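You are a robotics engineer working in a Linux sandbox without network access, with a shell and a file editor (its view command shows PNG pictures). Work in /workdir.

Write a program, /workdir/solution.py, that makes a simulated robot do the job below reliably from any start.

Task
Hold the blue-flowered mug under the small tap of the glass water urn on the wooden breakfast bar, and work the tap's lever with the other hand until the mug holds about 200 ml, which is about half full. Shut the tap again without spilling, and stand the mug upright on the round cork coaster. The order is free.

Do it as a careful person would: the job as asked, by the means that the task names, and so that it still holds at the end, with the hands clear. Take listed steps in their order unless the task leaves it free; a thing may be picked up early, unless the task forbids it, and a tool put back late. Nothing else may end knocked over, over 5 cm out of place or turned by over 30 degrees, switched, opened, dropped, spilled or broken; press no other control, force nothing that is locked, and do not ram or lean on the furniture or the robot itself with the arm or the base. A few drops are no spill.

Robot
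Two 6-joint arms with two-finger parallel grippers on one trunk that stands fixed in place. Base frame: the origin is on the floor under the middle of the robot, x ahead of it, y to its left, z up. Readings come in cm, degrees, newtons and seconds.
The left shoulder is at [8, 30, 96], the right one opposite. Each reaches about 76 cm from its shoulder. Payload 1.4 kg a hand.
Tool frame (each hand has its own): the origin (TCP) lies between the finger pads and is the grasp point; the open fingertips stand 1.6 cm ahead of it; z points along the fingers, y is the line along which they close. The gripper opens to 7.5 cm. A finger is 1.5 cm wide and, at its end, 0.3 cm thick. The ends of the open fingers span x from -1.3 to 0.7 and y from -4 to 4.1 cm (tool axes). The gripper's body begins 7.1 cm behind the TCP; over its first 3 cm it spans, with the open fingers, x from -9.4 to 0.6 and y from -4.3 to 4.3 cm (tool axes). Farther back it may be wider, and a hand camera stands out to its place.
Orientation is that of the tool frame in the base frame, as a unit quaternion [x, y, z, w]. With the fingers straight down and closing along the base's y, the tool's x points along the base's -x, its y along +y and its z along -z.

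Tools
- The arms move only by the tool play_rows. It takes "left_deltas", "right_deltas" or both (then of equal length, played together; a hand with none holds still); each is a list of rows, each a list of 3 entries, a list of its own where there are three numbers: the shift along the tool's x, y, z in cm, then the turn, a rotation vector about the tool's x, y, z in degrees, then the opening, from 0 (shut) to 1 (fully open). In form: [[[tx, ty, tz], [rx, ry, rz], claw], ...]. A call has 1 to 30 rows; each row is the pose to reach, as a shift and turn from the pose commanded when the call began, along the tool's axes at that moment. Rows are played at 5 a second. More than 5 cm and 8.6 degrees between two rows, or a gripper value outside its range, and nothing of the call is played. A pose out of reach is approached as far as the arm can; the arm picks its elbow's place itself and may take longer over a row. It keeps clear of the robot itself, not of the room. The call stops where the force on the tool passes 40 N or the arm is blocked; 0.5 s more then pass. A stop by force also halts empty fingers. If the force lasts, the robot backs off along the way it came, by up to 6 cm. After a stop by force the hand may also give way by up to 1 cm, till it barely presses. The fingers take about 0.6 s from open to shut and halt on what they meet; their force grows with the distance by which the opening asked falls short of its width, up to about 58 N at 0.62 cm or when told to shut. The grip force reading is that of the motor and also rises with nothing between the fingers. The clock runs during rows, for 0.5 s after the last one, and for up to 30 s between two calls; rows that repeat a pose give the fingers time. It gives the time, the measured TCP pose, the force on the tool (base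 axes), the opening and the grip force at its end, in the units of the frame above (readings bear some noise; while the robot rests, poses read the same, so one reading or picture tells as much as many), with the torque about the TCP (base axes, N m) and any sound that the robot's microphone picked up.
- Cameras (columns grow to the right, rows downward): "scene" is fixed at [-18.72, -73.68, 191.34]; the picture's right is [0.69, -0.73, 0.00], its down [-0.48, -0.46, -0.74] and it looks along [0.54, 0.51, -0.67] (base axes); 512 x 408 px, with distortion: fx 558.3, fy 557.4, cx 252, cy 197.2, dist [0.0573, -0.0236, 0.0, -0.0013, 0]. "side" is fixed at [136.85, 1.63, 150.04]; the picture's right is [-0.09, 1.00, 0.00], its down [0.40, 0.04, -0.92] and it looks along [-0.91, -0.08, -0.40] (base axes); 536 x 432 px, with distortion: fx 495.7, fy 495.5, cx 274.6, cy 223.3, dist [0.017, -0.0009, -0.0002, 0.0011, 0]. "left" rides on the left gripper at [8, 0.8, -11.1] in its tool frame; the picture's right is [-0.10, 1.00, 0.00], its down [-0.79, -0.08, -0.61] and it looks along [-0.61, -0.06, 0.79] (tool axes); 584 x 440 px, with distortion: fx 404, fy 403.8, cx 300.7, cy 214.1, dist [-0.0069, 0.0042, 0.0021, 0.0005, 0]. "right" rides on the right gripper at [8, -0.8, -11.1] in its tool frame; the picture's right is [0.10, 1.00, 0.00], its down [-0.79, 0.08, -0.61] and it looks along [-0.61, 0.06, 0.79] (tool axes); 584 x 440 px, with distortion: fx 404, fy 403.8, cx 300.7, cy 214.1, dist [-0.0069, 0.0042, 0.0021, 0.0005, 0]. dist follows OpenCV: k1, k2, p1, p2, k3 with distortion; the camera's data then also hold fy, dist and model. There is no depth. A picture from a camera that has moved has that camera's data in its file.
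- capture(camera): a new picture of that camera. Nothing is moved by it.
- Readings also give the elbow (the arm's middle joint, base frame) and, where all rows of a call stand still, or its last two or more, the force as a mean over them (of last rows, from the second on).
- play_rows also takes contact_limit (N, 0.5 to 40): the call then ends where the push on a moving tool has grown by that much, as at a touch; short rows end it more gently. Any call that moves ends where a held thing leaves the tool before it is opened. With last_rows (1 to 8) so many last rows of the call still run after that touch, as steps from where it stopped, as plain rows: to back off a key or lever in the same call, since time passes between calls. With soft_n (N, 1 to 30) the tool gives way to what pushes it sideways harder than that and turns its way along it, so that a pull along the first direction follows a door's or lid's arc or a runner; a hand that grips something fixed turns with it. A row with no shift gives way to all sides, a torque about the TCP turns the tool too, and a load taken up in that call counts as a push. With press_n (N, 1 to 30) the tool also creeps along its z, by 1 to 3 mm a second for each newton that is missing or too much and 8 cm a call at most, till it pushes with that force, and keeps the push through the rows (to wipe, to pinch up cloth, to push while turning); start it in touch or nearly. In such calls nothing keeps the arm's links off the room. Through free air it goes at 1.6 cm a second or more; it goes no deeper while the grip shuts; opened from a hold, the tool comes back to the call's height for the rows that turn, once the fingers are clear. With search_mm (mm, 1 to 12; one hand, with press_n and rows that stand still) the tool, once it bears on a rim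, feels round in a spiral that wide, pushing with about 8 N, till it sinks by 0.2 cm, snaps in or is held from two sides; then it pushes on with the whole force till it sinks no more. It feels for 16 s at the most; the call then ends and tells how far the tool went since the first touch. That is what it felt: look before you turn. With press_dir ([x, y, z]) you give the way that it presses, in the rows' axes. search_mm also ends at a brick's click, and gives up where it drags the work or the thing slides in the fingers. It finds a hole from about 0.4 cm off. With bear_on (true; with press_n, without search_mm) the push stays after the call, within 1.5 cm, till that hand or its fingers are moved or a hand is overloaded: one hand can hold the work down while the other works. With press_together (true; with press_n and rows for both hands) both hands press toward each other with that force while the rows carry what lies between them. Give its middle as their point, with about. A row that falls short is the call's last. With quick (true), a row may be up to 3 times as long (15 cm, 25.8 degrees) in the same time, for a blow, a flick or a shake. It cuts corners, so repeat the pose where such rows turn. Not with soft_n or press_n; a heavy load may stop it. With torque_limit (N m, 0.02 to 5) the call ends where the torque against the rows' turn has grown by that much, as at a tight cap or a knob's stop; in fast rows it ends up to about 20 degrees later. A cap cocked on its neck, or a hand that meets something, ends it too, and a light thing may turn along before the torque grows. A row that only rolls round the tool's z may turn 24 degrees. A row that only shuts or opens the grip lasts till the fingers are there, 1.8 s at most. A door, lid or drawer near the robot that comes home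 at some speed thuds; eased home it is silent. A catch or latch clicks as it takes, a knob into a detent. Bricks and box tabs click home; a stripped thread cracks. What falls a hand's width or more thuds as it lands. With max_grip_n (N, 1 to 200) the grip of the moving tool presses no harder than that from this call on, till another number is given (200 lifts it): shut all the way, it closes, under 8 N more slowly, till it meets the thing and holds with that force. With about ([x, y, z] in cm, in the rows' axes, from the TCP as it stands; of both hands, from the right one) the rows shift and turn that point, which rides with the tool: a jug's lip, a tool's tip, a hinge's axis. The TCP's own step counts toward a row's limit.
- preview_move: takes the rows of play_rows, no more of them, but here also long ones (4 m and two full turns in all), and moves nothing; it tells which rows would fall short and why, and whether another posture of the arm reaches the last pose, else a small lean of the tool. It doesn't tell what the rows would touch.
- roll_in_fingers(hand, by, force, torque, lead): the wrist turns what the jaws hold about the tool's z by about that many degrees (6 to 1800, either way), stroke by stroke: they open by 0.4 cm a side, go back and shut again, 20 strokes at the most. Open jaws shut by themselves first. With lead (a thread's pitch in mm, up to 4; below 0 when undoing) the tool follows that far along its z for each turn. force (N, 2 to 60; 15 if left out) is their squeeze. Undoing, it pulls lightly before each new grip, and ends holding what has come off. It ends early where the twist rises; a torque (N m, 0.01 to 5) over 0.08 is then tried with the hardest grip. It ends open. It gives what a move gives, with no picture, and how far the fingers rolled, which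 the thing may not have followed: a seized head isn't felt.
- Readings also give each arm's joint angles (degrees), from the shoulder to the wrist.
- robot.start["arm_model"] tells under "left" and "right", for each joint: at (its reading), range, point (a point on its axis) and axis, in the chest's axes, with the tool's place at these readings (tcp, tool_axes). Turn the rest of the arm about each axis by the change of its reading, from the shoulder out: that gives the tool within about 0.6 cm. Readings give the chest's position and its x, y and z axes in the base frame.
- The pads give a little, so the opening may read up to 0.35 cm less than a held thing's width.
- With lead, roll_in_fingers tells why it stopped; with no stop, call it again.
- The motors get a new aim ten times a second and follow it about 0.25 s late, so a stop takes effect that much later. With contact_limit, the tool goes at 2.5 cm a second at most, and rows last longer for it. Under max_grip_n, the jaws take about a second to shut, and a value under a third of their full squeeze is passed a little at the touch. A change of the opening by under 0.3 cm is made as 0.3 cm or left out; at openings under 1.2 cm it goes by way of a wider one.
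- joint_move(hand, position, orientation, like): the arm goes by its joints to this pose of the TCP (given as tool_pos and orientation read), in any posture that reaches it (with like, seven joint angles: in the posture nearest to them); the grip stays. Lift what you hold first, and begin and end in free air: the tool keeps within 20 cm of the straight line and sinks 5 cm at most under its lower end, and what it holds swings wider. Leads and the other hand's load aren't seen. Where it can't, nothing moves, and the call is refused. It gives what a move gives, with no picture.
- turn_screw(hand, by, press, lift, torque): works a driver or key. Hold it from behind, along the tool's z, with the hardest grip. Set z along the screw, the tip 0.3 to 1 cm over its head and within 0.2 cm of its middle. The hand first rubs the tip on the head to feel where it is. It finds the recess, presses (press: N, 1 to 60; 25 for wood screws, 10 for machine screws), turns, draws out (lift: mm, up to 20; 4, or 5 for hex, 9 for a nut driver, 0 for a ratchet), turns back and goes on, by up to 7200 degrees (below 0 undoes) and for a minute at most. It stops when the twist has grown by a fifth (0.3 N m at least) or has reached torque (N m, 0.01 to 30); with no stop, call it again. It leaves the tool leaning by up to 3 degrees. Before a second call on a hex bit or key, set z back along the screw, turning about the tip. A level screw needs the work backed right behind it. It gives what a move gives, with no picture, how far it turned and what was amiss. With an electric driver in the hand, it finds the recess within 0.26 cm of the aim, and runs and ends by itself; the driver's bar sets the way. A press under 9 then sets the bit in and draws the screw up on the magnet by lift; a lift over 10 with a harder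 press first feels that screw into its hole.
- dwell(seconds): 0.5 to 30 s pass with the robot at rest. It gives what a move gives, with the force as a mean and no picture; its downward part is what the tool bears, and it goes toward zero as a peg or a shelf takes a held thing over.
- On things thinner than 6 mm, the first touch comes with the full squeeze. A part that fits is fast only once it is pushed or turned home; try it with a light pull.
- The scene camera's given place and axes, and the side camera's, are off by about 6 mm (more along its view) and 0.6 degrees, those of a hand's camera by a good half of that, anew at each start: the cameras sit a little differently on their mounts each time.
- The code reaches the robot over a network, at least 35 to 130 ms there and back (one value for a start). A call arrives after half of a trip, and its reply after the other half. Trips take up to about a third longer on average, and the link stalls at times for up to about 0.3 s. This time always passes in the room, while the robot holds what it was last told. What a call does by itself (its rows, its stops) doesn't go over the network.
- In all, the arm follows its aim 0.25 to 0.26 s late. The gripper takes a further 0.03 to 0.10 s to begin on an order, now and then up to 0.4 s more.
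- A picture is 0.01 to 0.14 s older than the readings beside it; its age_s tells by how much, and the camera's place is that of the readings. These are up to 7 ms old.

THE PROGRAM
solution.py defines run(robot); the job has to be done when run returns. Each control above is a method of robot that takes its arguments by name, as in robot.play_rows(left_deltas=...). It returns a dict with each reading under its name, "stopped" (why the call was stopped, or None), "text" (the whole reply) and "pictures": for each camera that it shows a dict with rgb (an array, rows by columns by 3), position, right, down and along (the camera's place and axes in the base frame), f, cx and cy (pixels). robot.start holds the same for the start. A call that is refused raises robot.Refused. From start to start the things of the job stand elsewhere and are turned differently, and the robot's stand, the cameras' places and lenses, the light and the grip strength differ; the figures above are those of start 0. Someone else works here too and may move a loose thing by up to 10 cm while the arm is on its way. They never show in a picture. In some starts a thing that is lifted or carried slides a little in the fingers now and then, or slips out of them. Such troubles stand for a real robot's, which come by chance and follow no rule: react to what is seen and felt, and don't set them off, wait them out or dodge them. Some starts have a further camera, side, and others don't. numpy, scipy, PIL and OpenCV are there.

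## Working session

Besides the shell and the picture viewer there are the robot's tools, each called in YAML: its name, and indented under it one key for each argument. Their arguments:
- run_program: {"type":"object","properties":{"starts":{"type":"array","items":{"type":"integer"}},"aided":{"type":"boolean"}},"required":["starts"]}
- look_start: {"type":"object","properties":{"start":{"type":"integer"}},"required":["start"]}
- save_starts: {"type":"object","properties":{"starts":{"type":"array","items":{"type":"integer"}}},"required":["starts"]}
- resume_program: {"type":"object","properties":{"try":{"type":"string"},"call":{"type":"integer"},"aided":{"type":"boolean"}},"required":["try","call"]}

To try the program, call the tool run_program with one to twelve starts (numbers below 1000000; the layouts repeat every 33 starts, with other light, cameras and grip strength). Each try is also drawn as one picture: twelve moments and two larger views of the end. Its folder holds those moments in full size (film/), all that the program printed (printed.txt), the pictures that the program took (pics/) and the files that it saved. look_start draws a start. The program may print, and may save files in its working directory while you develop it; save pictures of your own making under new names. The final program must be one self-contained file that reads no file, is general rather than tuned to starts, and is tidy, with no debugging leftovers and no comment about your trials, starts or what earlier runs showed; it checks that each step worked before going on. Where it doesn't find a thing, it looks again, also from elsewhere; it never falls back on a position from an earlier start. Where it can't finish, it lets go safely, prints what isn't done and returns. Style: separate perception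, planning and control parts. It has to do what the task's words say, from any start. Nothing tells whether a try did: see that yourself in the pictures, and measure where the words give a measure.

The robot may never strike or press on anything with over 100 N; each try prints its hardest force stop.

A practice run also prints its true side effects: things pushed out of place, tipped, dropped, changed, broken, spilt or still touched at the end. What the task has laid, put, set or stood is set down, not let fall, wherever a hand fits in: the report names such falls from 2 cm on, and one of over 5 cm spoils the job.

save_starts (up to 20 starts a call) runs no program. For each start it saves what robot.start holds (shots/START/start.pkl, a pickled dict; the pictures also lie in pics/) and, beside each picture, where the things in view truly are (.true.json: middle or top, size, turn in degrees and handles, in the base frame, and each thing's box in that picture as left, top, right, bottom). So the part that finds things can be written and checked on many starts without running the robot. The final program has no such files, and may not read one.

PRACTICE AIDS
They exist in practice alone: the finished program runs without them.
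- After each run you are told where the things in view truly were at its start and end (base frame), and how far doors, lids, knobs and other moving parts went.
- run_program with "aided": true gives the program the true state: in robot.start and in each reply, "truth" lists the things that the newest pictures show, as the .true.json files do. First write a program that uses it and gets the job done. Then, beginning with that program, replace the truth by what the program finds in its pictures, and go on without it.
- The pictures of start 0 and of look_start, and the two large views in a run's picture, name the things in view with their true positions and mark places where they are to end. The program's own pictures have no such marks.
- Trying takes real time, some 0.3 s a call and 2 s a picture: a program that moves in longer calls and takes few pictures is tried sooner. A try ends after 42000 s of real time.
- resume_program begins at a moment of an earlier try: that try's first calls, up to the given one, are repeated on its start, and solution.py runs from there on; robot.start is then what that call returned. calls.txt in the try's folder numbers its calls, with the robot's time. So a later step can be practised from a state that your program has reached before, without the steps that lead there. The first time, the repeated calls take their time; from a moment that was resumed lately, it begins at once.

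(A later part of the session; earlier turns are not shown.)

View /workdir/dev/c.png

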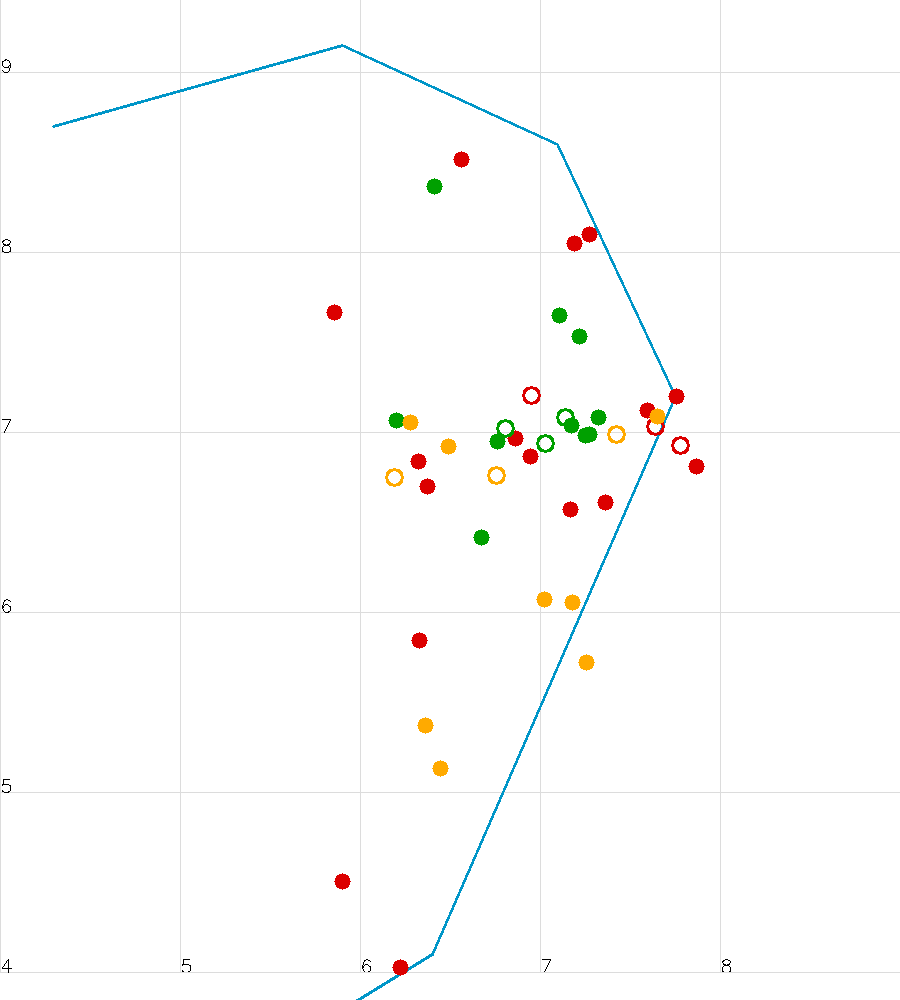

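```bash
cd /workdir && ls && ls src && wc -l src/* && cat src/50_planning.py
```

```text
__pycache__
dev
pics
runs
shots
solution.py
src
start0
10_geometry.py
20_views.py
25_rig.py
30_bar.py
35_mug.py
40_urn.py
50_planning.py
60_control.py
65_mug_control.py
67_tap_control.py
70_job.py
  235 src/10_geometry.py
  197 src/20_views.py
  124 src/25_rig.py
  105 src/30_bar.py
  165 src/35_mug.py
   93 src/40_urn.py
  296 src/50_planning.py
  273 src/60_control.py
  202 src/65_mug_control.py
  141 src/67_tap_control.py
   43 src/70_job.py
 1874 total


# =====================================================================
# Planning: room, free moves and places to look from
# =====================================================================

OPENING = 4.4
RESTS = {side: frame((31.5, y, 110.0), hand_axes(0, 45)) for side, y in zip(SIDES, (41.0, -41.0))}


def other(side):
    return SIDES[1 - SIDES.index(side)]


def from_box(points, low, high):
    beyond = np.maximum(np.subtract(low, points), points - high)
    return np.linalg.norm(np.maximum(beyond, 0), axis=-1) + np.minimum(beyond.max(-1), 0)


def from_drum(points, radius, height):
    return from_box(np.stack([np.hypot(points[..., 0], points[..., 1]), points[..., 2]], -1), (-radius, 0), (radius, height))


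def from_balls(centres, radii):
    """An obstacle made of balls."""
    return lambda points: (cdist(points.reshape(-1, 3), centres) - radii).min(1).reshape(points.shape[:-1])


@dataclass
class Scene:
    """Where things were last seen. The methods are obstacles: they tell how far points are from a thing."""
    bar: Bar
    urn: np.ndarray
    coaster: np.ndarray
    mug: np.ndarray

    def from_furniture(self, points):
        slab = from_box(carry(inverse(self.bar.pose), points), (-200, -BAR_WIDTH / 2, -100), (0, BAR_WIDTH / 2, 0.3))
        return np.minimum(slab, from_drum(carry(inverse(self.urn), points) - URN_AXIS, STAND_RADIUS, GLASS_TOP))

    def from_tap(self, points):
        local = carry(inverse(self.urn), points)
        return np.minimum(from_box(local, (-3, -0.8, SPOUT[2]), (2.2, 0.8, LEVER_HEIGHT)),
                          from_box(local, (-1, -0.5, LEVER_HEIGHT - 0.5), (LEVER_LENGTH, 0.5, LEVER_HEIGHT + 0.5)))

    def from_mug(self, points):
        local = carry(inverse(self.mug), points)
        return np.minimum(from_drum(local, MUG_RIM, MUG_HEIGHT), from_box(local, (0, -0.6, 2.0), (8.2, 0.6, 9.5)))


def clearance(arm, q, obstacles, gap=OPENING):
    centres, radii = arm.balls(q, gap)
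    return np.min([(obstacle(centres) - radii).min(-1) for obstacle in obstacles], 0)


def strain(slack, room):
    """0 for an arm at ease; it rises towards joint limits and obstacles, and is infinite too near them."""
    value = sum(np.maximum(0, lack) ** 2 for lack in ((14 - slack) / 6, (7 - slack) / 1.5, (3.5 - room) / 1.5))
    return np.where((slack > 2) & (room > 0.5), value, np.inf)


def strain_at(arm, poses, obstacles, gap=OPENING, less_slack=0.0, less_room=0.0):
    """The strain of an arm at tool poses, where it may do with less slack and less room than usual."""
    q = arm.joints(poses)
    slack, room = arm.slack(q) + less_slack, np.zeros(q.shape[:-1])
    if (slack > 2).any():
        room[slack > 2] = clearance(arm, q[slack > 2], obstacles, gap) + less_room
    return strain(slack, room)


def travel(a, b):
    return np.linalg.norm((a - b) * (1, 1, 0.7, 0.4, 0.4, 0.3), axis=-1)


def way_back(previous, node):
    """The nodes of a shortest path, from its source to the node."""
    nodes = [node]
    while previous[nodes[-1]] >= 0:
        nodes.append(previous[nodes[-1]])
    return nodes[::-1]


def plan_route(arm, start, goal, rest, obstacles, gap):
    """Joint angles at the corners of a way for the empty hand, drawing back or rising where it has to."""
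    ends, dodges = [start, goal, rest], ((5, 0), (12, 0), (0, 6), (6, 6), (13, 8), (5, 16))
    poses = ends + [shifted(drawn_back(end, back), up * UP) for end in ends for back, up in dodges]
    q = arm.joints(np.array(poses))
    a, b = np.triu_indices(len(q), 1)
    steps = q[a, None] + (q[b] - q[a])[:, None] * np.linspace(0, 1, 30)[:, None]
    room, slack = clearance(arm, steps, obstacles, gap), arm.slack(steps)
    tightest = min(1.0, room[0, 0] - 0.3, room[0, -1] - 0.3)
    free = (room.min(1) > tightest) & (slack.min(1) > min(1.0, slack[0, 0] - 0.5, slack[0, -1] - 0.5))
    cost = 4 + travel(q[a], q[b]) * (1 + (np.maximum(0, 4 - room) ** 2).mean(1))
    graph = sparse.csr_matrix((cost[free], (a[free], b[free])), shape=(len(q), len(q)))
    far, previous = dijkstra(graph, directed=False, indices=0, return_predecessors=True)
    if np.isinf(far[1]):
        raise NoWay("there is no free way for the hand")
    return q[way_back(previous, 1)]


def plan_vantages(arm, camera, near, target, obstacles, screens, distance, elevation):
    """Tool poses from which the camera sees the target past the screens and the fingers, one a bearing, best first."""
    azimuths, rises, spans = np.meshgrid(np.arange(0, 360, 15.0), elevation + np.arange(-14, 8, 7.0),
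                                         distance * np.array([0.9, 1.05, 1.25, 1.5]), indexing="ij")
    facing = turn(2, azimuths + 90) @ turn(0, -90 - rises)
    eyes = target - spans[..., None] * facing[..., 2]
    cameras = frame(eyes[..., None, :], facing[..., None, :, :] @ turn(2, np.arange(0, 360, 15.0)) @ turn(0, -13.0))
    poses = cameras @ inverse(camera)
    sights = target + (eyes - target)[..., None, :] * np.linspace(0.1, 1, 19)[:, None]
    hidden = np.maximum(0, 3.5 - np.min([screen(sights).min(-1) for screen in screens], 0))
    cost = np.where(hidden < 3, hidden ** 2, np.inf) + ((rises - elevation) / 6) ** 2 + (4 * (spans / distance - 1)) ** 2
    cost = cost[..., None] + strain_at(arm, poses, obstacles) + travel(arm.joints(poses), near) / 25
    cost, poses = cost.reshape(len(cost), -1), poses.reshape(len(cost), -1, 4, 4)
    return [poses[k, cost[k].argmin()] for k in np.argsort(cost.min(1)) if np.isfinite(cost[k].min())]


# =====================================================================
# Planning: grips, the station at the tap, and the mug's way
# =====================================================================

LIFT = 1.6
FILL_SPOT = np.array([3.1, 0.0, LIFT])
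STAND_BERTH = 4.5  # a carried mug's rim is nearly as high as the urn's stand and could catch under it
TAP_BERTH = 1.5  # a touch may open the lever
YAWS = np.arange(0, 360, 15.0)
PINCH_HEIGHTS = {50: 7.6, 62: 8.8, 74: 9.65}  # by the hand's pitch: as deep as the finger fits into the mug
HOVER, STAND_OFF = 3.2, 9.0  # how far short of a grasp the hand stops to look


@dataclass(frozen=True)
class Grip:
    """A hold on the mug: by the handle (flank 0), or by the wall at the rim to the hand's left (1) or right (-1)."""
    side: str
    pitch: float
    flank: int = 0
    heading: float = 180.0  # the hand's, counted from the handle's bearing

    def tool(self):
        """The tool's pose in the mug's frame."""
        if self.flank == 0:
            return frame((6.3, 0.0, 6.8), hand_axes(self.heading, self.pitch))
        place = (1.0, 3.5 * self.flank, PINCH_HEIGHTS[self.pitch])
        return frame(axes=turn(2, self.heading)) @ frame(place, turn(0, -5.0 * self.flank) @ hand_axes(0, self.pitch))

    def short_of(self, grasp, cm):
        """A pose some way behind the grasp, with the fingertips clear of the rim."""
        rise = MUG_HEIGHT + 2.4 - PINCH_HEIGHTS[self.pitch] if self.flank else 0.25 * cm
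        return shifted(grasp, rise * UP - cm * unit(grasp[..., :3, 2] * (1, 1, 0)))

    def fits(self):
        """Whether the handle is where this grip needs it."""
        return self.heading == 180 if self.flank == 0 else abs(wrap(self.heading + 100 * self.flank)) > 50

    def risk(self):
        return 1.5 + (self.pitch - 50) / 5 if self.flank else abs(self.pitch - 55) / 10 + ((self.heading - 180) / 4) ** 2


HANDLE_GRIPS = [Grip(side, pitch) for side in SIDES for pitch in (45, 55, 65)]
RIM_GRIPS = [Grip(side, pitch, flank, 0.0) for side in SIDES for pitch in PINCH_HEIGHTS for flank in (1, -1)]


def within_reach(arm, grip, mug, furniture):
    """The grip on a standing mug; one on the handle is turned aside where the arm can hardly get there otherwise."""
    def effort(turned):
        grasp = mug @ turned.tool()
        approach = np.array([grasp, turned.short_of(grasp, HOVER)])
        return strain_at(arm, approach, [furniture], less_slack=4.0, less_room=1.0).max() + turned.risk()

    skews = [0] if grip.flank else sorted(range(-25, 26, 5), key=abs)
    return min((replace(grip, heading=grip.heading + skew) for skew in skews), key=effort)


@dataclass
class Station:
    """How the one hand holds the mug under the tap and the other turns the lever."""
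    grip: Grip
    yaw: float  # the handle's bearing in the urn's frame
    pitch: float
    angle: float

    def mug(self, urn):
        return urn @ frame(FILL_SPOT, turn(2, self.yaw))

    def lever(self, urn, angle):
        """The tool's pose on the lever when that stands open by the angle."""
        return urn @ frame(axes=turn(2, angle)) @ frame((3.3, 0.0, LEVER_HEIGHT + 0.25), hand_axes(180, self.pitch))


def plan_station(arms, scene):
    """The easiest station; the hand nearer the coaster is preferred for the mug."""
    best = (np.inf, None)
    yaws = np.arange(-120, 121, 5.0)
    for grip, pitch, angle in itertools.product(HANDLE_GRIPS, (60, 70, 80, 90), (35, 27, 20)):
        holder, worker = arms[grip.side], arms[other(grip.side)]
        station = Station(grip, yaws, pitch, angle)
        turning = station.lever(scene.urn, np.linspace(-3, angle, 5))
        turning = np.concatenate([turning, drawn_back(turning[:1], 5.0)])
        cost = strain_at(worker, turning, [scene.from_furniture], 3.0).max()
        if np.isfinite(cost):
            centres, radii = worker.balls(worker.joints(turning), 2.0)
            swept = from_balls(centres.reshape(-1, 3), np.tile(radii, len(turning)))
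            cost = cost + strain_at(holder, station.mug(scene.urn) @ grip.tool(),
                                    [scene.from_furniture, scene.from_tap, swept], 1.0)
            cost += grip.risk() + abs(pitch - 80) / 10 + (35 - angle) / 8
            cost += 5 * (np.linalg.norm(holder.base - scene.coaster) > np.linalg.norm(worker.base - scene.coaster))
            if cost.min() < best[0]:
                best = (cost.min(), replace(station, yaw=yaws[cost.argmin()]))
    if best[1] is None:
        raise Trouble("the hands cannot both reach the tap")
    note("   station", best)
    return best[1]


class Roadmap:
    """The ways in which the mug can be carried over the bar, set down and taken again by either hand.

    Its nodes are (grip, the hand's heading from the handle, place, the mug's yaw) for a held mug, then (place, yaw)
    for a standing one. Place 0 and yaw 0 are the mug's present ones, and place 1 is the goal.
    misses counts for each grip how often it has just failed to take the mug.
    """

    def __init__(self, arms, scene, goal, full, misses):
        self.scene, self.misses = scene, misses
        self.grips = HANDLE_GRIPS + RIM_GRIPS
        places = carry(scene.urn, grid(FILL_SPOT[0] + 3.5 * np.r_[-8:6, 0.5], 3.5 * np.r_[-10:11])).reshape(-1, 3)
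        places = places[(scene.bar.inset(places) > 1.0) & (scene.from_furniture(places + 6 * UP) > MUG_RIM + 1)
                        & (np.linalg.norm(places - scene.coaster, axis=1) > COASTER_RADIUS + MUG_FOOT)]
        self.places = np.vstack([scene.mug[:3, 3], goal, places])
        self.places[:, 2] = scene.urn[2, 3]
        self.yaws = bearing(scene.mug[:3, 0]) + YAWS
        carrying, changing = np.moveaxis(np.array([self.costs(arms, grip, full) for grip in self.grips]), 1, 0)
        self.held = np.arange(carrying.size, dtype=np.int32).reshape(carrying.shape)
        self.standing = carrying.size + self.held[0, 0]
        spans = cdist(self.places, self.places)
        off_coaster = np.linalg.norm(self.places - scene.coaster, axis=1)
        reach = np.where(off_coaster < COASTER_RADIUS + MUG_FOOT, 12.0, 5.2)
        reach[0] = max(reach[0], spans[0, 2:].min() + 2.5)
        a, b = np.nonzero(np.triu(spans < np.maximum(reach, reach[:, None])))
        edges = [(self.held, np.broadcast_to(self.standing, self.held.shape), changing)]
        for step in (-1, 0, 1):
            length = np.hypot(spans[a, b], 2.5 * step)[:, None].astype(np.float32) + 0.01
            cost = length * (carrying[:, :, a] + np.roll(carrying, step, -1)[:, :, b]) / 2
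            edges.append((self.held[:, :, a], np.roll(self.held, step, -1)[:, :, b], cost))
        first, second, cost = (np.concatenate([edge[k][np.isfinite(edge[2])] for edge in edges]) for k in range(3))
        self.graph = sparse.csr_matrix((cost, (first, second)), shape=(self.standing.max() + 1,) * 2)

    def costs(self, arms, grip, full):
        """What a centimetre of carrying costs with the grip, and what taking or leaving the mug does."""
        scene, arm, idle = self.scene, arms[grip.side], arms[other(grip.side)]
        obstacles = [scene.from_furniture, lambda points: scene.from_tap(points) - TAP_BERTH,
                     from_balls(*idle.balls(idle.joints(RESTS[other(grip.side)]), OPENING))]
        mugs = frame(self.places[:, None], turn(2, self.yaws))
        grasps, first_grip = mugs @ grip.tool(), within_reach(arm, grip, mugs[0, 0], scene.from_furniture)
        grasps[0, 0] = mugs[0, 0] @ first_grip.tool()
        inset, off_stand = scene.bar.inset(self.places), scene.from_furniture(self.places + MUG_HEIGHT * UP) - MUG_RIM
        hazard = (np.maximum(0, 5 - inset) ** 2 + np.maximum(0, STAND_BERTH - off_stand) ** 2) / 2
        hazard += 3 * (off_stand < 3.3) * (grip.flank != 0)  # the free handle could strike a leg
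        carrying = 1 + strain_at(arm, shifted(grasps, LIFT * UP), obstacles, 1.0) + hazard[:, None]
        approach = np.array([grasps, grip.short_of(grasps, HOVER), grip.short_of(grasps, STAND_OFF)])
        changing = np.array([strain_at(arm, poses, obstacles) for poses in approach]).max(0)
        last_resort = 20 + strain_at(arm, approach[:, 0], obstacles, less_slack=np.array([[4], [4], [20]]), less_room=1.0)
        changing[0] = np.minimum(changing[0], last_resort.max(0))
        changing[0, 0] += first_grip.risk() - grip.risk()
        changing = 40 + 15 * (changing + grip.risk() + 10 * (full and grip.flank != 0))
        changing[2:] += 15 * np.maximum(0, 7 - inset[2:, None])
        changing[2:][(inset[2:] < 4.5) | (np.linalg.norm(self.places[2:] - scene.coaster, axis=1) < 9.5)] = np.inf
        carrying[0] = np.minimum(carrying[0], 20)
        costs = np.full((2, len(YAWS)) + carrying.shape, np.inf, np.float32)
        for k, heading in enumerate(YAWS):
            turned = replace(grip, heading=heading)
            if turned.fits():
                costs[:, k] = np.roll([carrying, changing], -k if grip.flank else 0, -1)
                costs[1, k, 0] += 40 * self.misses[turned] * (self.misses[turned] - 1)
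        return costs

    def nodes(self, grip):
        """The nodes of a mug held with the grip, by place and yaw."""
        kind = self.grips.index(replace(grip, heading=0.0) if grip.flank else grip)
        return self.held[kind, list(YAWS).index(grip.heading)]

    def first_leg(self, grip, goals):
        """From the present grip (None for a standing mug) towards the cheapest of the goal nodes.

        Returns the grip for the first leg, the mug's poses along it, and whether it ends at the goal.
        """
        source = self.standing[0, 0] if grip is None else self.nodes(grip)[0, 0]
        far, previous = dijkstra(self.graph, directed=False, indices=source, return_predecessors=True)
        goals = np.ravel(goals)
        if np.isinf(far[goals].min()):
            raise NoWay("the hands have no way to bring the mug there")
        way = way_back(previous, goals[far[goals].argmin()])
        legs = [list(nodes) for held, nodes in itertools.groupby(way, lambda node: node < self.held.size) if held]
        kinds, headings, places, yaws = np.unravel_index(legs[0], self.held.shape)
        note("   legs", round(far[goals].min()), [(lambda k, h, p, y: (self.grips[k[0]].side[0], self.grips[k[0]].pitch, self.grips[k[0]].flank, int(YAWS[h[0]]), self.places[p[-1], :2].round().tolist(), round(wrap(self.yaws[y[-1]]))))(*np.unravel_index(leg, self.held.shape)) for leg in legs])
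        poses = frame(self.places[places], turn(2, self.yaws[yaws]))
        return replace(self.grips[kinds[0]], heading=YAWS[headings[0]]), list(poses), len(legs) == 1
```

```bash
cd /workdir && cat src/60_control.py src/65_mug_control.py
```

```text
# =====================================================================
# Control: the arms
# =====================================================================

FULL_GAP = 7.5
ROW, CALL_END = 0.2, 0.6  # seconds that a row takes, and that pass after a call's last one
LONGEST_LEAD = 7.0  # an arm that trails its command by much more counts as blocked


class Hand:
    """One hand. Poses are true poses; the command leads them by what the soft joints give to load and friction."""

    def __init__(self, body, side):
        self.body, self.side, self.arm = body, side, body.rig.arms[side]
        self.opening = FULL_GAP
        self.centre = np.zeros(3)  # of the weight borne, in the tool frame
        self.start_anew()

    def start_anew(self):
        """Takes the present pose for the commanded one, as the robot does after a stop."""
        self.weight, self.arm.bend = 0.0, np.zeros(6)
        self.goal, self.wanted = self.pose, self.joints
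        self.trim, self.drift = np.zeros(6), np.zeros(6)
        self.aim, self.aim_known = read_pose(self.body.reading, self.side), False

    @property
    def pose(self):
        return self.arm.true(read_pose(self.body.reading, self.side))

    @property
    def joints(self):
        return self.arm.joints(self.pose)

    @property
    def gap(self):
        return self.body.reading[f"{self.side}_finger_gap"]

    @property
    def twist(self):
        """The torque on the tool about the vertical."""
        return self.body.reading[f"{self.side}_ft_torque"][2]

    @property
    def balls(self):
        return self.arm.balls(self.joints, self.gap)

    def command(self, pose):
        """The next pose to command so that the tool goes to this one."""
        arm = self.arm
        self.goal = arm.attainable(pose)
        q = arm.joints(self.goal)
        self.drift = np.clip(self.drift + (q + self.trim - self.wanted) / 0.2, -1, 1)
        self.wanted = q + self.trim
        sag = arm.sag(self.goal, self.weight, self.centre)
        arm.bend = sag * (0, 0, 0, -0.28, -0.28, -0.28)
        lead = self.trim + sag + self.drift * arm.friction(q)
        far = apart(arm.pose(q + lead - arm.bend), self.goal)[0]
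        return arm.as_read(q + lead * LONGEST_LEAD / max(far, LONGEST_LEAD))

    def commands(self, poses, weight=None):
        """Commands for a pose a row, while the weight borne changes evenly to the one given."""
        weights = np.linspace(self.weight, self.weight if weight is None else weight, len(poses) + 1)[1:]
        return [self.command(pose) for pose, self.weight in zip(poses, weights)]

    def rows(self, aims):
        """Commanded poses in the robot's own terms."""
        return [[step[:3, 3].tolist(), rotvec(step[:3, :3]).tolist(), self.opening / FULL_GAP]
                for step in inverse(self.aim) @ aims]

    def follow(self, poses, weight=None):
        self.body.play({self.side: self.commands(poses, weight)})

    def sweep(self, corners):
        """Poses, one a row, along straight lines between joint angles."""
        self.trim[:] = 0
        poses = []
        for a, b in zip(corners, corners[1:]):
            fine = self.arm.pose(np.linspace(a, b, 21))
            rows = 20 * max(max(far / 3.2, angle / 6.5) for far, angle in map(apart, fine, fine[1:]))
            poses += list(self.arm.pose(np.linspace(a, b, int(rows) + 2))[1:])
        return poses + poses[-1:]

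    def reach(self, goal, cm=1.2, within=0.25, weight=None):
        """Goes straight to the goal, and takes up what friction leaves of the move."""
        goal = self.arm.attainable(goal)
        self.follow(between(self.goal, goal, cm, 4.0) + [goal], weight)
        for _ in range(4):
            far, angle = apart(self.pose, goal)
            lead = apart(self.aim, read_pose(self.body.reading, self.side))[0]
            if (far < within and angle < 1.2) or lead > LONGEST_LEAD - 0.5:
                return
            error = self.arm.joints(goal) - self.joints
            self.trim = np.clip(self.trim + np.clip(error, -1, 1) * (np.abs(error) > 0.1), -2.5, 2.5)
            self.follow([goal] * 2)

    def unload(self, goal):
        """Goes to the goal while all that the command has been given for the load fades away."""
        commands = []
        for rows_left in range(6, 0, -1):
            self.weight -= self.weight / rows_left
            self.trim -= self.trim / rows_left
            commands.append(self.command(goal))
        self.body.play({self.side: commands})

    def fingers(self, opening):
        self.opening = opening
        self.body.play({self.side: [self.aim] * 2})
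        return self.gap


class Body:
    """The link to the robot: it plays rows for the hands and takes pictures."""

    def __init__(self, robot):
        self.robot, self.rig, self.reading = robot, Rig(robot.start), robot.start
        self.hands = {side: Hand(self, side) for side in SIDES}
        self.fixed_cameras = [name for name in self.rig.mounts if name not in SIDES]
        self.scene = None

    @property
    def clock(self):
        return self.reading["clock"]

    def play(self, commands):
        """Plays one commanded pose a row for each hand named."""
        rows = {}
        for side, poses in commands.items():
            rows[side] = [self.hands[side].aim]
            for pose in poses:
                rows[side] += between(rows[side][-1], pose, 4.8, 8.4)
        count = max(map(len, rows.values()))
        for first in range(1, count, 30):
            aims = {side: np.array(poses + poses[-1:] * count)[first:min(first + 30, count)] for side, poses in rows.items()}
            try:
                self.reading = self.robot.play_rows(**{f"{side}_deltas": self.hands[side].rows(aims[side]) for side in aims})
            except self.robot.Refused as refusal:
                raise Trouble(f"a move was refused ({refusal})") from refusal
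            for side in aims:
                self.hands[side].aim = aims[side][-1]
            why = self.reading["stopped"] or next((key for key in self.reading if "out of reach" in key), None)
            if why:
                for hand in self.hands.values():
                    hand.start_anew()
                raise Trouble(f"a move ended early ({why})")

    def look(self, name):
        """A new picture, with what the arms and the urn hide in it."""
        picture = self.robot.capture(camera=name)["pictures"][name]
        view = self.rig.view(name, picture, self.hands[name].gap if name in SIDES else None)
        for side in SIDES:
            if side != name:
                view.cover_balls(*self.hands[side].balls)
        if self.scene:
            hide_behind_urn(view, self.scene.urn)
        return view

    def fixed_looks(self):
        return [self.look(name) for name in self.fixed_cameras]

    def obstacles(self, side):
        return [self.scene.from_furniture, self.scene.from_tap, self.scene.from_mug, from_balls(*self.hands[other(side)].balls)]

    def go(self, side, goal):
        """Takes an empty hand to the goal, round whatever is in the way."""
        hand = self.hands[side]
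        if apart(hand.goal, goal) > (0.1, 0.1):
            route = plan_route(hand.arm, hand.goal, goal, RESTS[side], self.obstacles(side), max(hand.gap, hand.opening))
            hand.follow(hand.sweep(route))

    def rest(self, side):
        """Takes an empty hand out of the way; where it comes to stand tells where its command lies."""
        hand = self.hands[side]
        self.go(side, RESTS[side])
        if not hand.aim_known:
            hand.aim, hand.aim_known = hand.aim @ inverse(hand.goal) @ hand.pose, True

    def vantages(self, side, target, distance, elevation):
        obstacles, hand = self.obstacles(side), self.hands[side]
        return plan_vantages(hand.arm, self.rig.camera(side), hand.joints, target, obstacles,
                             [obstacles[0], obstacles[-1]], distance, elevation)

    def visit(self, side, target, distance, elevation, count):
        """Takes a hand to some vantages on the target, one after the other."""
        for vantage in self.vantages(side, target, distance, elevation)[:count]:
            try:
                self.go(side, vantage)
            except NoWay:
                continue
            yield vantage


# =====================================================================
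# Control: looking round
# =====================================================================

# For the left hand, and mirrored for the right: place, heading, pitch, roll and opening.
FIRST_TOUR = [((36, 38, 120), 20, 50, 95, FULL_GAP), ((34, 18, 122), 0, 55, 105, 0), ((34, 28, 134), -5, 70, 110, 0),
              ((36, 24, 116), -10, 42, 45, FULL_GAP), ((36, 26, 118), -35, 55, 0, FULL_GAP),
              ((34, 26, 117), 0, 42, -75, 0), ((34, 34, 118), -15, 50, 75, 0)]
SECOND_TOUR = [((36, 44, 122), 5, 58, 90, FULL_GAP), ((35, 20, 127), 10, 64, 100, 0), ((36, 22, 119), -20, 52, 60, 0),
               ((38, 32, 119), -25, 52, 10, 0), ((32, 30, 120), -5, 55, 95, 0)]


def mirrored(side, place, heading, pitch, roll):
    sign = 1 if side == "left" else -1
    return frame(np.multiply(place, (1, sign, 1)), hand_axes(sign * heading, pitch, sign * roll))


def raise_hands(body):
    """Draws both hands back from the bar and lifts them over it."""
    commands = {}
    for side, hand in body.hands.items():
        y = hand.pose[1, 3]
        corners = [hand.pose, frame((28, y, 90), hand.pose[:3, :3]), frame((28, y, 104), hand_axes(0, 20)),
                   mirrored(side, (30, 34, 116), 0, 50, 30)]
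        commands[side] = hand.commands(smoothed(corners, 3.0, 6.0, 1))
    body.play(commands)


def tour(body, stops):
    """Pictures from both hands at each of the stops."""
    views = []
    for *where, opening in stops:
        commands = {}
        for side, hand in body.hands.items():
            hand.opening = opening
            commands[side] = hand.commands(hand.sweep([hand.joints, hand.arm.joints(mirrored(side, *where))]))
        body.play(commands)
        views += [body.look(side) for side in SIDES]
    return views


def survey(body):
    """Calibrates the arms and cameras, and finds the things of the job."""
    views = []
    raise_hands(body)
    for stops in (FIRST_TOUR, SECOND_TOUR):
        fresh = tour(body, stops) + body.fixed_looks()
        views += fresh
        pairs = matched_sights(views)
        if not pairs or min(body.rig.calibrate(views, pairs).values()) < 30:
            continue
        bar = find_bar(views, pairs)
        urn = find_urn(views, bar) if bar else None
        if urn is None:
            continue
        for view in fresh:
            hide_behind_urn(view, urn)
        coaster, mug = find_coaster(fresh, bar), find_mug(fresh, bar)
        if coaster is not None and mug is not None:
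            body.scene = Scene(bar, urn, coaster, mug)
            for hand in body.hands.values():
                hand.goal = hand.pose
            return
    raise Trouble("the urn, the mug and the coaster were not all found")


def search(body, find, last_place, free_sides):
    """Looks for a thing all over the bar, from more and more places, till it is found."""
    for turn_number in range(4):
        views = []
        for side in free_sides:
            vantages = body.vantages(side, last_place, 38.0, 40.0)
            if vantages:
                body.go(side, vantages[2 * turn_number % len(vantages)])
                views.append(body.look(side))
                body.rest(side)
        found = find(views + body.fixed_looks(), body.scene.bar)
        if found is not None:
            return found
    raise Trouble("a thing is not to be seen on the bar")


# =====================================================================
# Control: handling the mug
# =====================================================================

MUG_WEIGHT, WATER_WEIGHT = 2.3, 0.0098  # N, and N per ml
EMPTY_GAP, WIDEST_GAP = 0.12, 1.8  # the fingers' gap on the mug or the lever lies between these
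LOOSE_GAP = 1.7
FLATTEST_PITCH = 70.0  # of a hand on the handle; any flatter, its camera comes down on the bar


class Carrier:
    """Takes, carries and sets down the mug, handing it on by way of the bar where one grip will not do."""

    def __init__(self, body):
        self.body, self.scene = body, body.scene
        self.grip = self.pattern = None
        self.in_hand = None  # the mug's pose in the holding tool's frame
        self.floor = None  # the bar's height as the holding hand finds it
        self.water = 0.0
        self.misses = Counter()

    @property
    def hand(self):
        return self.body.hands[self.grip.side]

    @property
    def weight(self):
        return MUG_WEIGHT + WATER_WEIGHT * self.water

    def off_coaster(self, mug):
        return np.linalg.norm((mug[:3, 3] - self.scene.coaster)[:2])

    def ground(self, mug):
        """The height of the coaster over the bar, if the mug is above it."""
        return COASTER_HEIGHT * (self.off_coaster(mug) < COASTER_RADIUS + MUG_FOOT)

    def lifted(self, mug):
        """The mug's pose, upright and just clear of the bar and of the coaster if that is near."""
        near = self.off_coaster(mug) < COASTER_RADIUS + MUG_FOOT + 3
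        return frame((*mug[:2, 3], self.floor + LIFT + COASTER_HEIGHT * near), turn(2, bearing(mug[:3, 0])))

    def tool_for(self, mug):
        """The tool's pose for one of the held mug, which is left to lean where levelling it would lay the hand too flat."""
        fingers = (mug @ inverse(self.in_hand))[:3, 2]
        excess = max(np.degrees(np.arccos(-fingers[2])) - max(FLATTEST_PITCH, self.grip.pitch + 5), 0.0)
        lean = Rotation.from_rotvec(excess * unit(np.cross(UP, fingers)), degrees=True).as_matrix()
        return frame(mug[:3, 3] + MUG_FOOT * np.sin(np.radians(excess)) * UP, lean @ mug[:3, :3]) @ inverse(self.in_hand)

    def sight(self, side, handle=False):
        """Measures the standing mug with a hand's camera; returns how far it is from where it was expected."""
        view = self.body.look(side)
        mug = fit_mug([view], self.scene.mug, shifts=(1.3,), height=0.5, strict=True)
        if mug is None:
            raise Trouble("the mug is not where it was")
        if handle:
            turned = with_handle([view] + self.body.fixed_looks(), mug, trust=0.25)
            mug = mug if turned is None else turned
        far, angle = apart(mug, self.scene.mug)
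        self.scene.mug = mug
        return far, angle

    def approach(self, grip):
        """Brings the open fingers round the standing mug's handle or wall, looking on the way."""
        scene, hand = self.scene, self.body.hands[grip.side]

        def grasp():
            return scene.mug @ within_reach(hand.arm, grip, scene.mug, scene.from_furniture).tool()

        hand.opening = OPENING
        self.body.go(grip.side, hand.arm.attainable(grip.short_of(grasp(), STAND_OFF)))
        if self.sight(grip.side, handle=True)[1] > 20:
            raise Trouble("the mug's handle is not where it was")
        for _ in range(3):
            hand.reach(grip.short_of(grasp(), HOVER), within=0.4)
            if self.sight(grip.side)[0] < 0.7:
                break
        else:
            raise Trouble("the mug does not keep its place")
        self.grip, self.in_hand, self.floor = grip, inverse(grip.tool()), scene.mug[2, 3] - self.ground(scene.mug)
        hand.reach(grasp(), cm=0.7)
        in_line = frame(scene.mug[:3, 3], (grasp() @ self.in_hand)[:3, :3])
        if apart(in_line, scene.mug)[1] > 2:  # turned with loose fingers, since shutting them would jerk it round
            hand.fingers(LOOSE_GAP)
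            hand.reach(in_line @ grip.tool(), cm=0.3)
            scene.mug = in_line

    def pick_up(self, grip):
        body, hand = self.body, self.body.hands[grip.side]
        self.misses[grip] += 1
        body.rest(other(grip.side))
        self.approach(grip)
        if not EMPTY_GAP < hand.fingers(0.0) < WIDEST_GAP:
            raise Trouble("the fingers missed the mug")
        self.misses.clear()
        view = body.look(grip.side)
        seated = fit_mug([view], self.scene.mug, tilt=2.0 if grip.flank else 0.1, shifts=(0.4,), height=0.15)
        mug = self.scene.mug if seated is None else seated
        self.in_hand, self.pattern = inverse(hand.pose) @ mug, Pattern(view, mug)
        hand.centre = carry(self.in_hand, (0.3, 0, 4.5))
        hand.reach(shifted(hand.goal, LIFT * UP), cm=0.3, within=0.5, weight=self.weight)
        self.check_hold()

    def check_hold(self):
        """Measures how the mug lies in the fingers now."""
        hand = self.hand
        mug = self.pattern.follow(self.body.look(hand.side), hand.pose @ self.in_hand, hand.pose)
        if mug is None or hand.gap < EMPTY_GAP:
            raise Trouble("the mug has slipped")
        self.scene.mug, self.in_hand = mug, inverse(hand.pose) @ mug
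        if apart(mug @ self.grip.tool(), hand.pose)[1] > 14:
            raise Trouble("the mug has slid too far in the fingers")

    def hold_at(self, mug):
        """Brings the held mug to a nearby pose."""
        self.hand.reach(self.tool_for(mug), cm=0.6, within=0.35, weight=self.weight)
        self.scene.mug = self.hand.pose @ self.in_hand

    def carry_along(self, poses):
        """Carries the mug low over the bar and checks the hold on the way, more often when there is water in it."""
        corners = [self.hand.goal @ self.in_hand] + [self.lifted(pose) for pose in poses]
        way = [pose for a, b in zip(corners, corners[1:]) for pose in between(a, b, 2.0, 8.0)]
        for piece in np.array_split(way, np.ceil(len(way) / (3 if self.water else 7))):
            piece = smoothed([self.hand.goal @ self.in_hand, *piece], 1.1, 4.1, 5)
            self.hand.follow([self.tool_for(pose) for pose in piece])
            self.check_hold()
        self.hold_at(corners[-1])

    def set_down(self):
        """Lowers the mug till it bears its own weight, lets go and draws back."""
        if self.grip is None:
            return
        hand, grip = self.hand, self.grip
        if hand.opening == 0 and hand.gap > EMPTY_GAP:
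            mug = hand.goal @ self.in_hand
            self.scene.mug = frame((*mug[:2, 3], self.floor + self.ground(mug)), turn(2, bearing(mug[:3, 0])))
            hand.follow(smoothed([hand.goal, self.tool_for(self.scene.mug)], 0.35, 2.0, 3))
            hand.unload(shifted(hand.goal, -0.2 * UP))
        self.grip, hand.weight, hand.trim = None, 0.0, np.zeros(6)
        hand.fingers(OPENING)
        hand.follow(smoothed([hand.goal] + [grip.short_of(hand.pose, cm) for cm in (1.0, STAND_OFF)], 1.0, 4.0, 1))

    def bring(self, goal, grip=None):
        """Carries the mug to the goal pose: held with the grip, or else held in any way in which it can be set down there."""
        for _ in range(8):
            roadmap = Roadmap(self.body.rig.arms, self.scene, goal[:3, 3], self.water > 0, self.misses)
            ends = roadmap.standing[1]
            if grip:
                ends = roadmap.nodes(grip)[1, np.abs(wrap(roadmap.yaws - bearing(goal[:3, 0]))) < 15]
            first_grip, poses, arrives = roadmap.first_leg(self.grip, ends)
            if self.grip is None:
                self.pick_up(first_grip)
            if arrives and grip:
                poses[-1] = goal
            self.carry_along(poses[1:] or poses)
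            if arrives:
                return
            self.set_down()
            self.sight(first_grip.side, handle=True)
        raise Trouble("the mug does not get there")

    def coaster_in(self, view):
        """Where the coaster is, measured against the mug in the same picture."""
        scene = self.scene
        mug = fit_mug_afar(view, scene.mug)
        if mug is None:
            return None
        view.cover(mug_hull(mug), np.linalg.norm(mug[:3, 3] - view.eye) - MUG_RIM)
        skew = (mug - scene.mug)[:3, 3]
        top = self.floor + COASTER_HEIGHT if self.grip else scene.mug[2, 3]
        coaster = fit_coaster([view], np.r_[scene.coaster[:2], top] + skew, 1.3)
        return None if coaster is None else coaster - skew

    def sight_coaster(self, free_sides):
        """Looks for the coaster under the mug, then anywhere on the bar; returns how far the mug is from its middle."""
        body, scene = self.body, self.scene
        hand_views = (body.look(side) for side in free_sides for _ in body.visit(side, scene.coaster + 3 * UP, 32.0, 42.0, 3))
        fixed_views = (body.look(name) for name in body.fixed_cameras)
        coaster = next((c for c in map(self.coaster_in, itertools.chain(hand_views, fixed_views)) if c is not None), None)
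        scene.coaster = search(body, find_coaster, scene.coaster, free_sides) if coaster is None else coaster
        return self.off_coaster(scene.mug)

    def stand_on_coaster(self):
        body, scene = self.body, self.scene
        nearer_first = sorted(SIDES, key=lambda side: np.linalg.norm(body.hands[side].arm.base - scene.coaster))
        for _ in range(5):
            if self.grip is None and self.off_coaster(scene.mug) < COASTER_RADIUS:
                if self.sight_coaster(nearer_first) < COASTER_RADIUS - MUG_FOOT:
                    return
            self.bring(frame(scene.coaster))
            helper = other(self.grip.side)
            near = self.sight_coaster([helper]) < 3.0
            body.rest(helper)
            if near:
                self.check_hold()
                self.hold_at(self.lifted(frame(scene.coaster, scene.mug[:3, :3])))
                self.set_down()
        raise Trouble("the mug does not stand well on the coaster")

    def find_mug_again(self):
        self.scene.mug = search(self.body, find_mug, carry(self.scene.mug, (0, 0, 5)), SIDES)
```

```bash
cd /workdir && cat src/67_tap_control.py src/70_job.py; grep -n "6\.3\|6\.8" dev/mock.py src/*.py; cat dev/mocks.sh dev/cmp.sh dev/final.sh dev/mk.sh
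```

```text
# =====================================================================
# Control: working the tap
# =====================================================================

TARGET, TOLERANCE = 200.0, 10.0
FIRST_POUR, BLIND_POUR = 100.0, 45.0
DEAD_ANGLE = 3.0  # no water runs below this
USUAL_FLOW = 0.31  # ml a second for each degree beyond it
STOP_TWIST = 0.4  # N m, clearly more than the lever's friction


class Filler:
    """Fills the held mug in a few pours, looking at the water and learning the flow between them."""

    def __init__(self, carrier):
        self.carrier, self.body, self.scene = carrier, carrier.body, carrier.scene
        self.urn = self.scene.urn  # as the lever hand's camera sees it
        self.station = None
        self.dose = 0.0  # degrees beyond the dead angle, times seconds
        self.flow = USUAL_FLOW
        self.on_lever = self.tap_lost = False

    @property
    def hand(self):
        return self.body.hands[other(self.station.grip.side)]

    def inspect(self):
        """Looks at tap and mug together and brings the mug under the spout; returns the lever's angle and the water seen."""
        body, carrier, side = self.body, self.carrier, self.hand.side
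        carrier.check_hold()
        if abs(self.scene.mug[2, 3] - carrier.lifted(self.scene.mug)[2, 3]) > 0.5:
            carrier.hold_at(carrier.lifted(self.scene.mug))
        for _ in body.visit(side, carry(self.scene.mug, MUG_HEIGHT * UP), 24.0, 50.0, 5):
            for _ in range(3):
                view = body.look(side)
                urn, mug = fit_urn([view], self.urn), fit_mug_afar(view, self.scene.mug)
                if urn is None or mug is None:
                    break
                self.urn = urn
                error = (carry(urn, FILL_SPOT) - carry(mug, MUG_HEIGHT * UP)) * (1, 1, 0)
                if np.linalg.norm(error) < 0.8:
                    return lever_angle(view, urn), water_in(view, mug)
                carrier.hold_at(carrier.lifted(shifted(self.scene.mug, error)))
        self.tap_lost = True
        raise Trouble("the mug is not seen under the tap")

    def take_lever(self, angle):
        """Grips the lever, which has been seen open by the angle; returns the hand's heading at which it is shut."""
        hand = self.hand
        hand.opening = 3.0
        self.body.go(hand.side, drawn_back(self.station.lever(self.urn, angle), 4.5))
        view = self.body.look(hand.side)
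        urn = fit_urn([view], self.urn, turned=0.7, shift=0.5, height=0.4)
        self.urn = self.urn if urn is None else urn
        if angle:
            angle = lever_angle(view, self.urn)
            self.body.go(hand.side, drawn_back(self.station.lever(self.urn, angle), 4.5))
        grasp = self.station.lever(self.urn, angle)
        hand.reach(drawn_back(grasp, 3.5), within=0.4)
        self.on_lever = True
        hand.reach(grasp, cm=0.8, within=0.3)
        if not EMPTY_GAP < hand.fingers(0.0) < WIDEST_GAP:
            self.tap_lost = True
            raise Trouble("the fingers missed the lever")
        return self.heading() - angle

    def leave_lever(self):
        if self.on_lever:
            self.hand.fingers(3.0)
            self.hand.follow(between(self.hand.goal, drawn_back(self.hand.goal, 5.0), 1.0, 4.0))
            self.on_lever = False

    def heading(self):
        """The hand's heading, counted from the shut lever's."""
        return wrap(bearing(self.hand.pose[:3, 2]) - bearing(-self.urn[:3, 0]))

    def swing(self, start, end, rows):
        self.hand.follow([self.station.lever(self.urn, angle) for angle in np.linspace(start, end, rows + 1)[1:]])

    def shut(self, stop, lag):
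        """Turns the lever back to the given heading, and on till its stop is felt; returns the time when the flow ended."""
        ended = self.body.clock
        for extra in (1.5, 2.7, 3.9, 5.1):
            now = self.heading()
            with suppress(Trouble):
                self.swing(now, stop - lag - extra, max(int((now - stop) / 7), 0) + 2)
            if now > stop + DEAD_ANGLE:
                ended = self.body.clock
            if self.heading() < stop + 0.7 and self.hand.twist > STOP_TWIST:
                break
        return ended

    def pour(self, volume):
        """Opens the tap for as long as the volume takes, while the holding arm takes up the weight."""
        body, carrier, holder = self.body, self.carrier, self.carrier.hand
        stop = self.take_lever(0)
        carrier.check_hold()
        angle = asked = float(np.clip(DEAD_ANGLE + volume / self.flow / 2.5, 10.0, self.station.angle))
        rows, opened = int(asked / 7) + 2, body.clock
        try:
            self.swing(0.0, asked, rows)
            opened, angle = body.clock, self.heading() - stop
            flow = self.flow * max(angle - DEAD_ANGLE, 0.4 * asked)
            while (left := volume / flow - (body.clock - opened) - rows * ROW - CALL_END) > CALL_END and holder.gap > EMPTY_GAP:
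                count = int(np.clip(round((left - CALL_END) / ROW), 1, 20))
                poured = flow * (body.clock - opened + count * ROW + CALL_END + rows * ROW / 2)
                holder.follow([holder.goal] * count, carrier.weight + WATER_WEIGHT * poured)
        finally:
            ended = self.shut(stop, float(np.clip(asked - angle, 0.0, 3.0)))
            dose = max(angle - DEAD_ANGLE, 0.0) * (ended - opened)
            self.dose += dose
            carrier.water += self.flow * dose
        self.leave_lever()

    def fill(self):
        body, carrier, scene = self.body, self.carrier, self.scene
        if self.tap_lost:
            self.urn = scene.urn = search(body, find_urn, carry(scene.urn, SPOUT), SIDES)
            self.tap_lost = False
        self.station = plan_station(body.rig.arms, scene)
        body.rest(self.hand.side)
        carrier.bring(self.station.mug(scene.urn), self.station.grip)
        for _ in range(10):
            angle, water = self.inspect()
            if self.dose and angle:
                self.shut(self.take_lever(angle), 1.0)
                self.leave_lever()
                continue
            seen = water is not None and 0.4 < water / max(carrier.water, 1.0) < 2.5
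            if seen:
                carrier.water, self.flow = water, water / self.dose
            if carrier.water > TARGET - TOLERANCE:
                body.rest(self.hand.side)
                skew = (scene.mug[:3, 3] - carry(scene.urn, FILL_SPOT)) * (1, 1, 0)
                scene.urn = shifted(scene.urn, skew)  # as the holding arm has found it
                return
            missing = TARGET - carrier.water
            self.pour(missing if seen else min(missing, BLIND_POUR if self.dose else FIRST_POUR))
        raise Trouble("the mug does not fill")


# =====================================================================
# The job
# =====================================================================

ATTEMPTS = 16


def withdraw(body, carrier, filler):
    """Leaves the lever, sets the mug down if it is held, and takes both hands away, as far as each of these works."""
    steps = [filler.leave_lever, carrier.set_down] + [partial(body.rest, side) for side in SIDES]
    for step in steps:
        for _ in range(3):
            with suppress(Trouble):
                step()
                break


def run(robot):
    body = Body(robot)
    try:
        survey(body)
    except Trouble as trouble:
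        print(f"Nothing is done, as {trouble}.")
        return
    carrier = Carrier(body)
    filler = Filler(carrier)
    todo = [("fill the mug", filler.fill), ("stand it on the coaster", carrier.stand_on_coaster)]
    for attempt in range(ATTEMPTS):
        try:
            if attempt:
                carrier.find_mug_again()
            while todo:
                todo[0][1]()
                todo.pop(0)
        except Trouble as trouble:
            print(f"Could not {todo[0][0]} this time, as {trouble}.")
        withdraw(body, carrier, filler)
        if not todo:
            print(f"The mug stands on the coaster with about {carrier.water:.0f} ml of water.")
            return
    print("Not done: " + "; ".join(name for name, _ in todo) + ".")
dev/mock.py:25:                    if np.linalg.norm(p-(6.3,0,6.8))<1:
dev/mock.py:26:                        sk=wrap(bearing(T[:3,2])-bearing(-s.w.mug[:3,0])); s.w.mug=s.w.mug@frame((6.3,0,0),turn(2,sk))@frame((-6.3,0,0)); s.sk=round(sk+getattr(s,'turned',0)); s.turned=0
dev/mock.py:28:                    if np.linalg.norm(p-(6.3,0,6.8))<1 or (abs(np.hypot(*p[:2])-3.7)<.6 and 7.2<p[2]<10.2): s.held=(x,inverse(T)@s.w.mug); s.gap[x]=.7; s.grips.append(x[0]+('H' if p[0]>5 else 'R')+(str(s.sk) if s.sk else ''))
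dev/mock.py:32:                    if g<2 and np.linalg.norm(carry(inverse(s.w.mug),T[:3,3])-(6.3,0,6.8))<1.2:
src/20_views.py:23:                       (-6.3, 0, -7.0), (0.8, 2.6, -7.0), (0.8, 2.4, -5.6)]) + (0, gap / 2, 0)
src/50_planning.py:141:            return frame((6.3, 0.0, 6.8), hand_axes(self.heading, self.pitch))
#!/bin/bash
# mocks.sh flags... : run all layouts in two halves, show only the odd ones
cd /workdir/dev; K=$(python3 -c "import pickle;print(*sorted(pickle.load(open('scenes.pkl','rb'))))"); A=$(echo $K | tr ' ' '\n' | awk 'NR%2'); B=$(echo $K | tr ' ' '\n' | awk 'NR%2==0')
OMP_NUM_THREADS=1 python3 mock.py $A "$@" > m1.txt 2>&1 & OMP_NUM_THREADS=1 python3 mock.py $B "$@" > m2.txt 2>&1; wait
cat m1.txt m2.txt | grep -v "^The mug stands\|held thing left\|not where it was" | uniq | awk '/^[0-9]+ [0-9]+s/ { if (odd || /\(/) print; else { s=$1":"; for(i=11;i<=NF && $i !~ /{/;i++) s=s $i; all=all " " s }; odd=0; next } { print; odd=1 } END { print all }' | cut -c1-600
#!/bin/bash
# cmp.sh tag : all mock kinds, results in dev/cmp_<tag>.txt
cd /workdir; : > dev/cmp_$1.txt
for f in "" -s -m -t -u; do bash dev/mocks.sh $f > /dev/null; cat dev/m1.txt dev/m2.txt | sed "s/^/[$f] /" >> dev/cmp_$1.txt; done
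for s in 1; do for f in -s -m; do SEED=$s bash dev/mocks.sh $f > /dev/null; cat dev/m1.txt dev/m2.txt | sed "s/^/[$f$s] /" >> dev/cmp_$1.txt; done; done
#!/bin/bash
cd /workdir; cat src/*.py | grep -v '^ *note(' > solution.py; python3 -m py_compile solution.py; grep -c "note" solution.py; wc solution.py; awk 'length>135' solution.py | wc -l
#!/bin/bash
cd /workdir; cat src/*.py dev/log.py "$@" > solution.py; python3 -m py_compile solution.py
```

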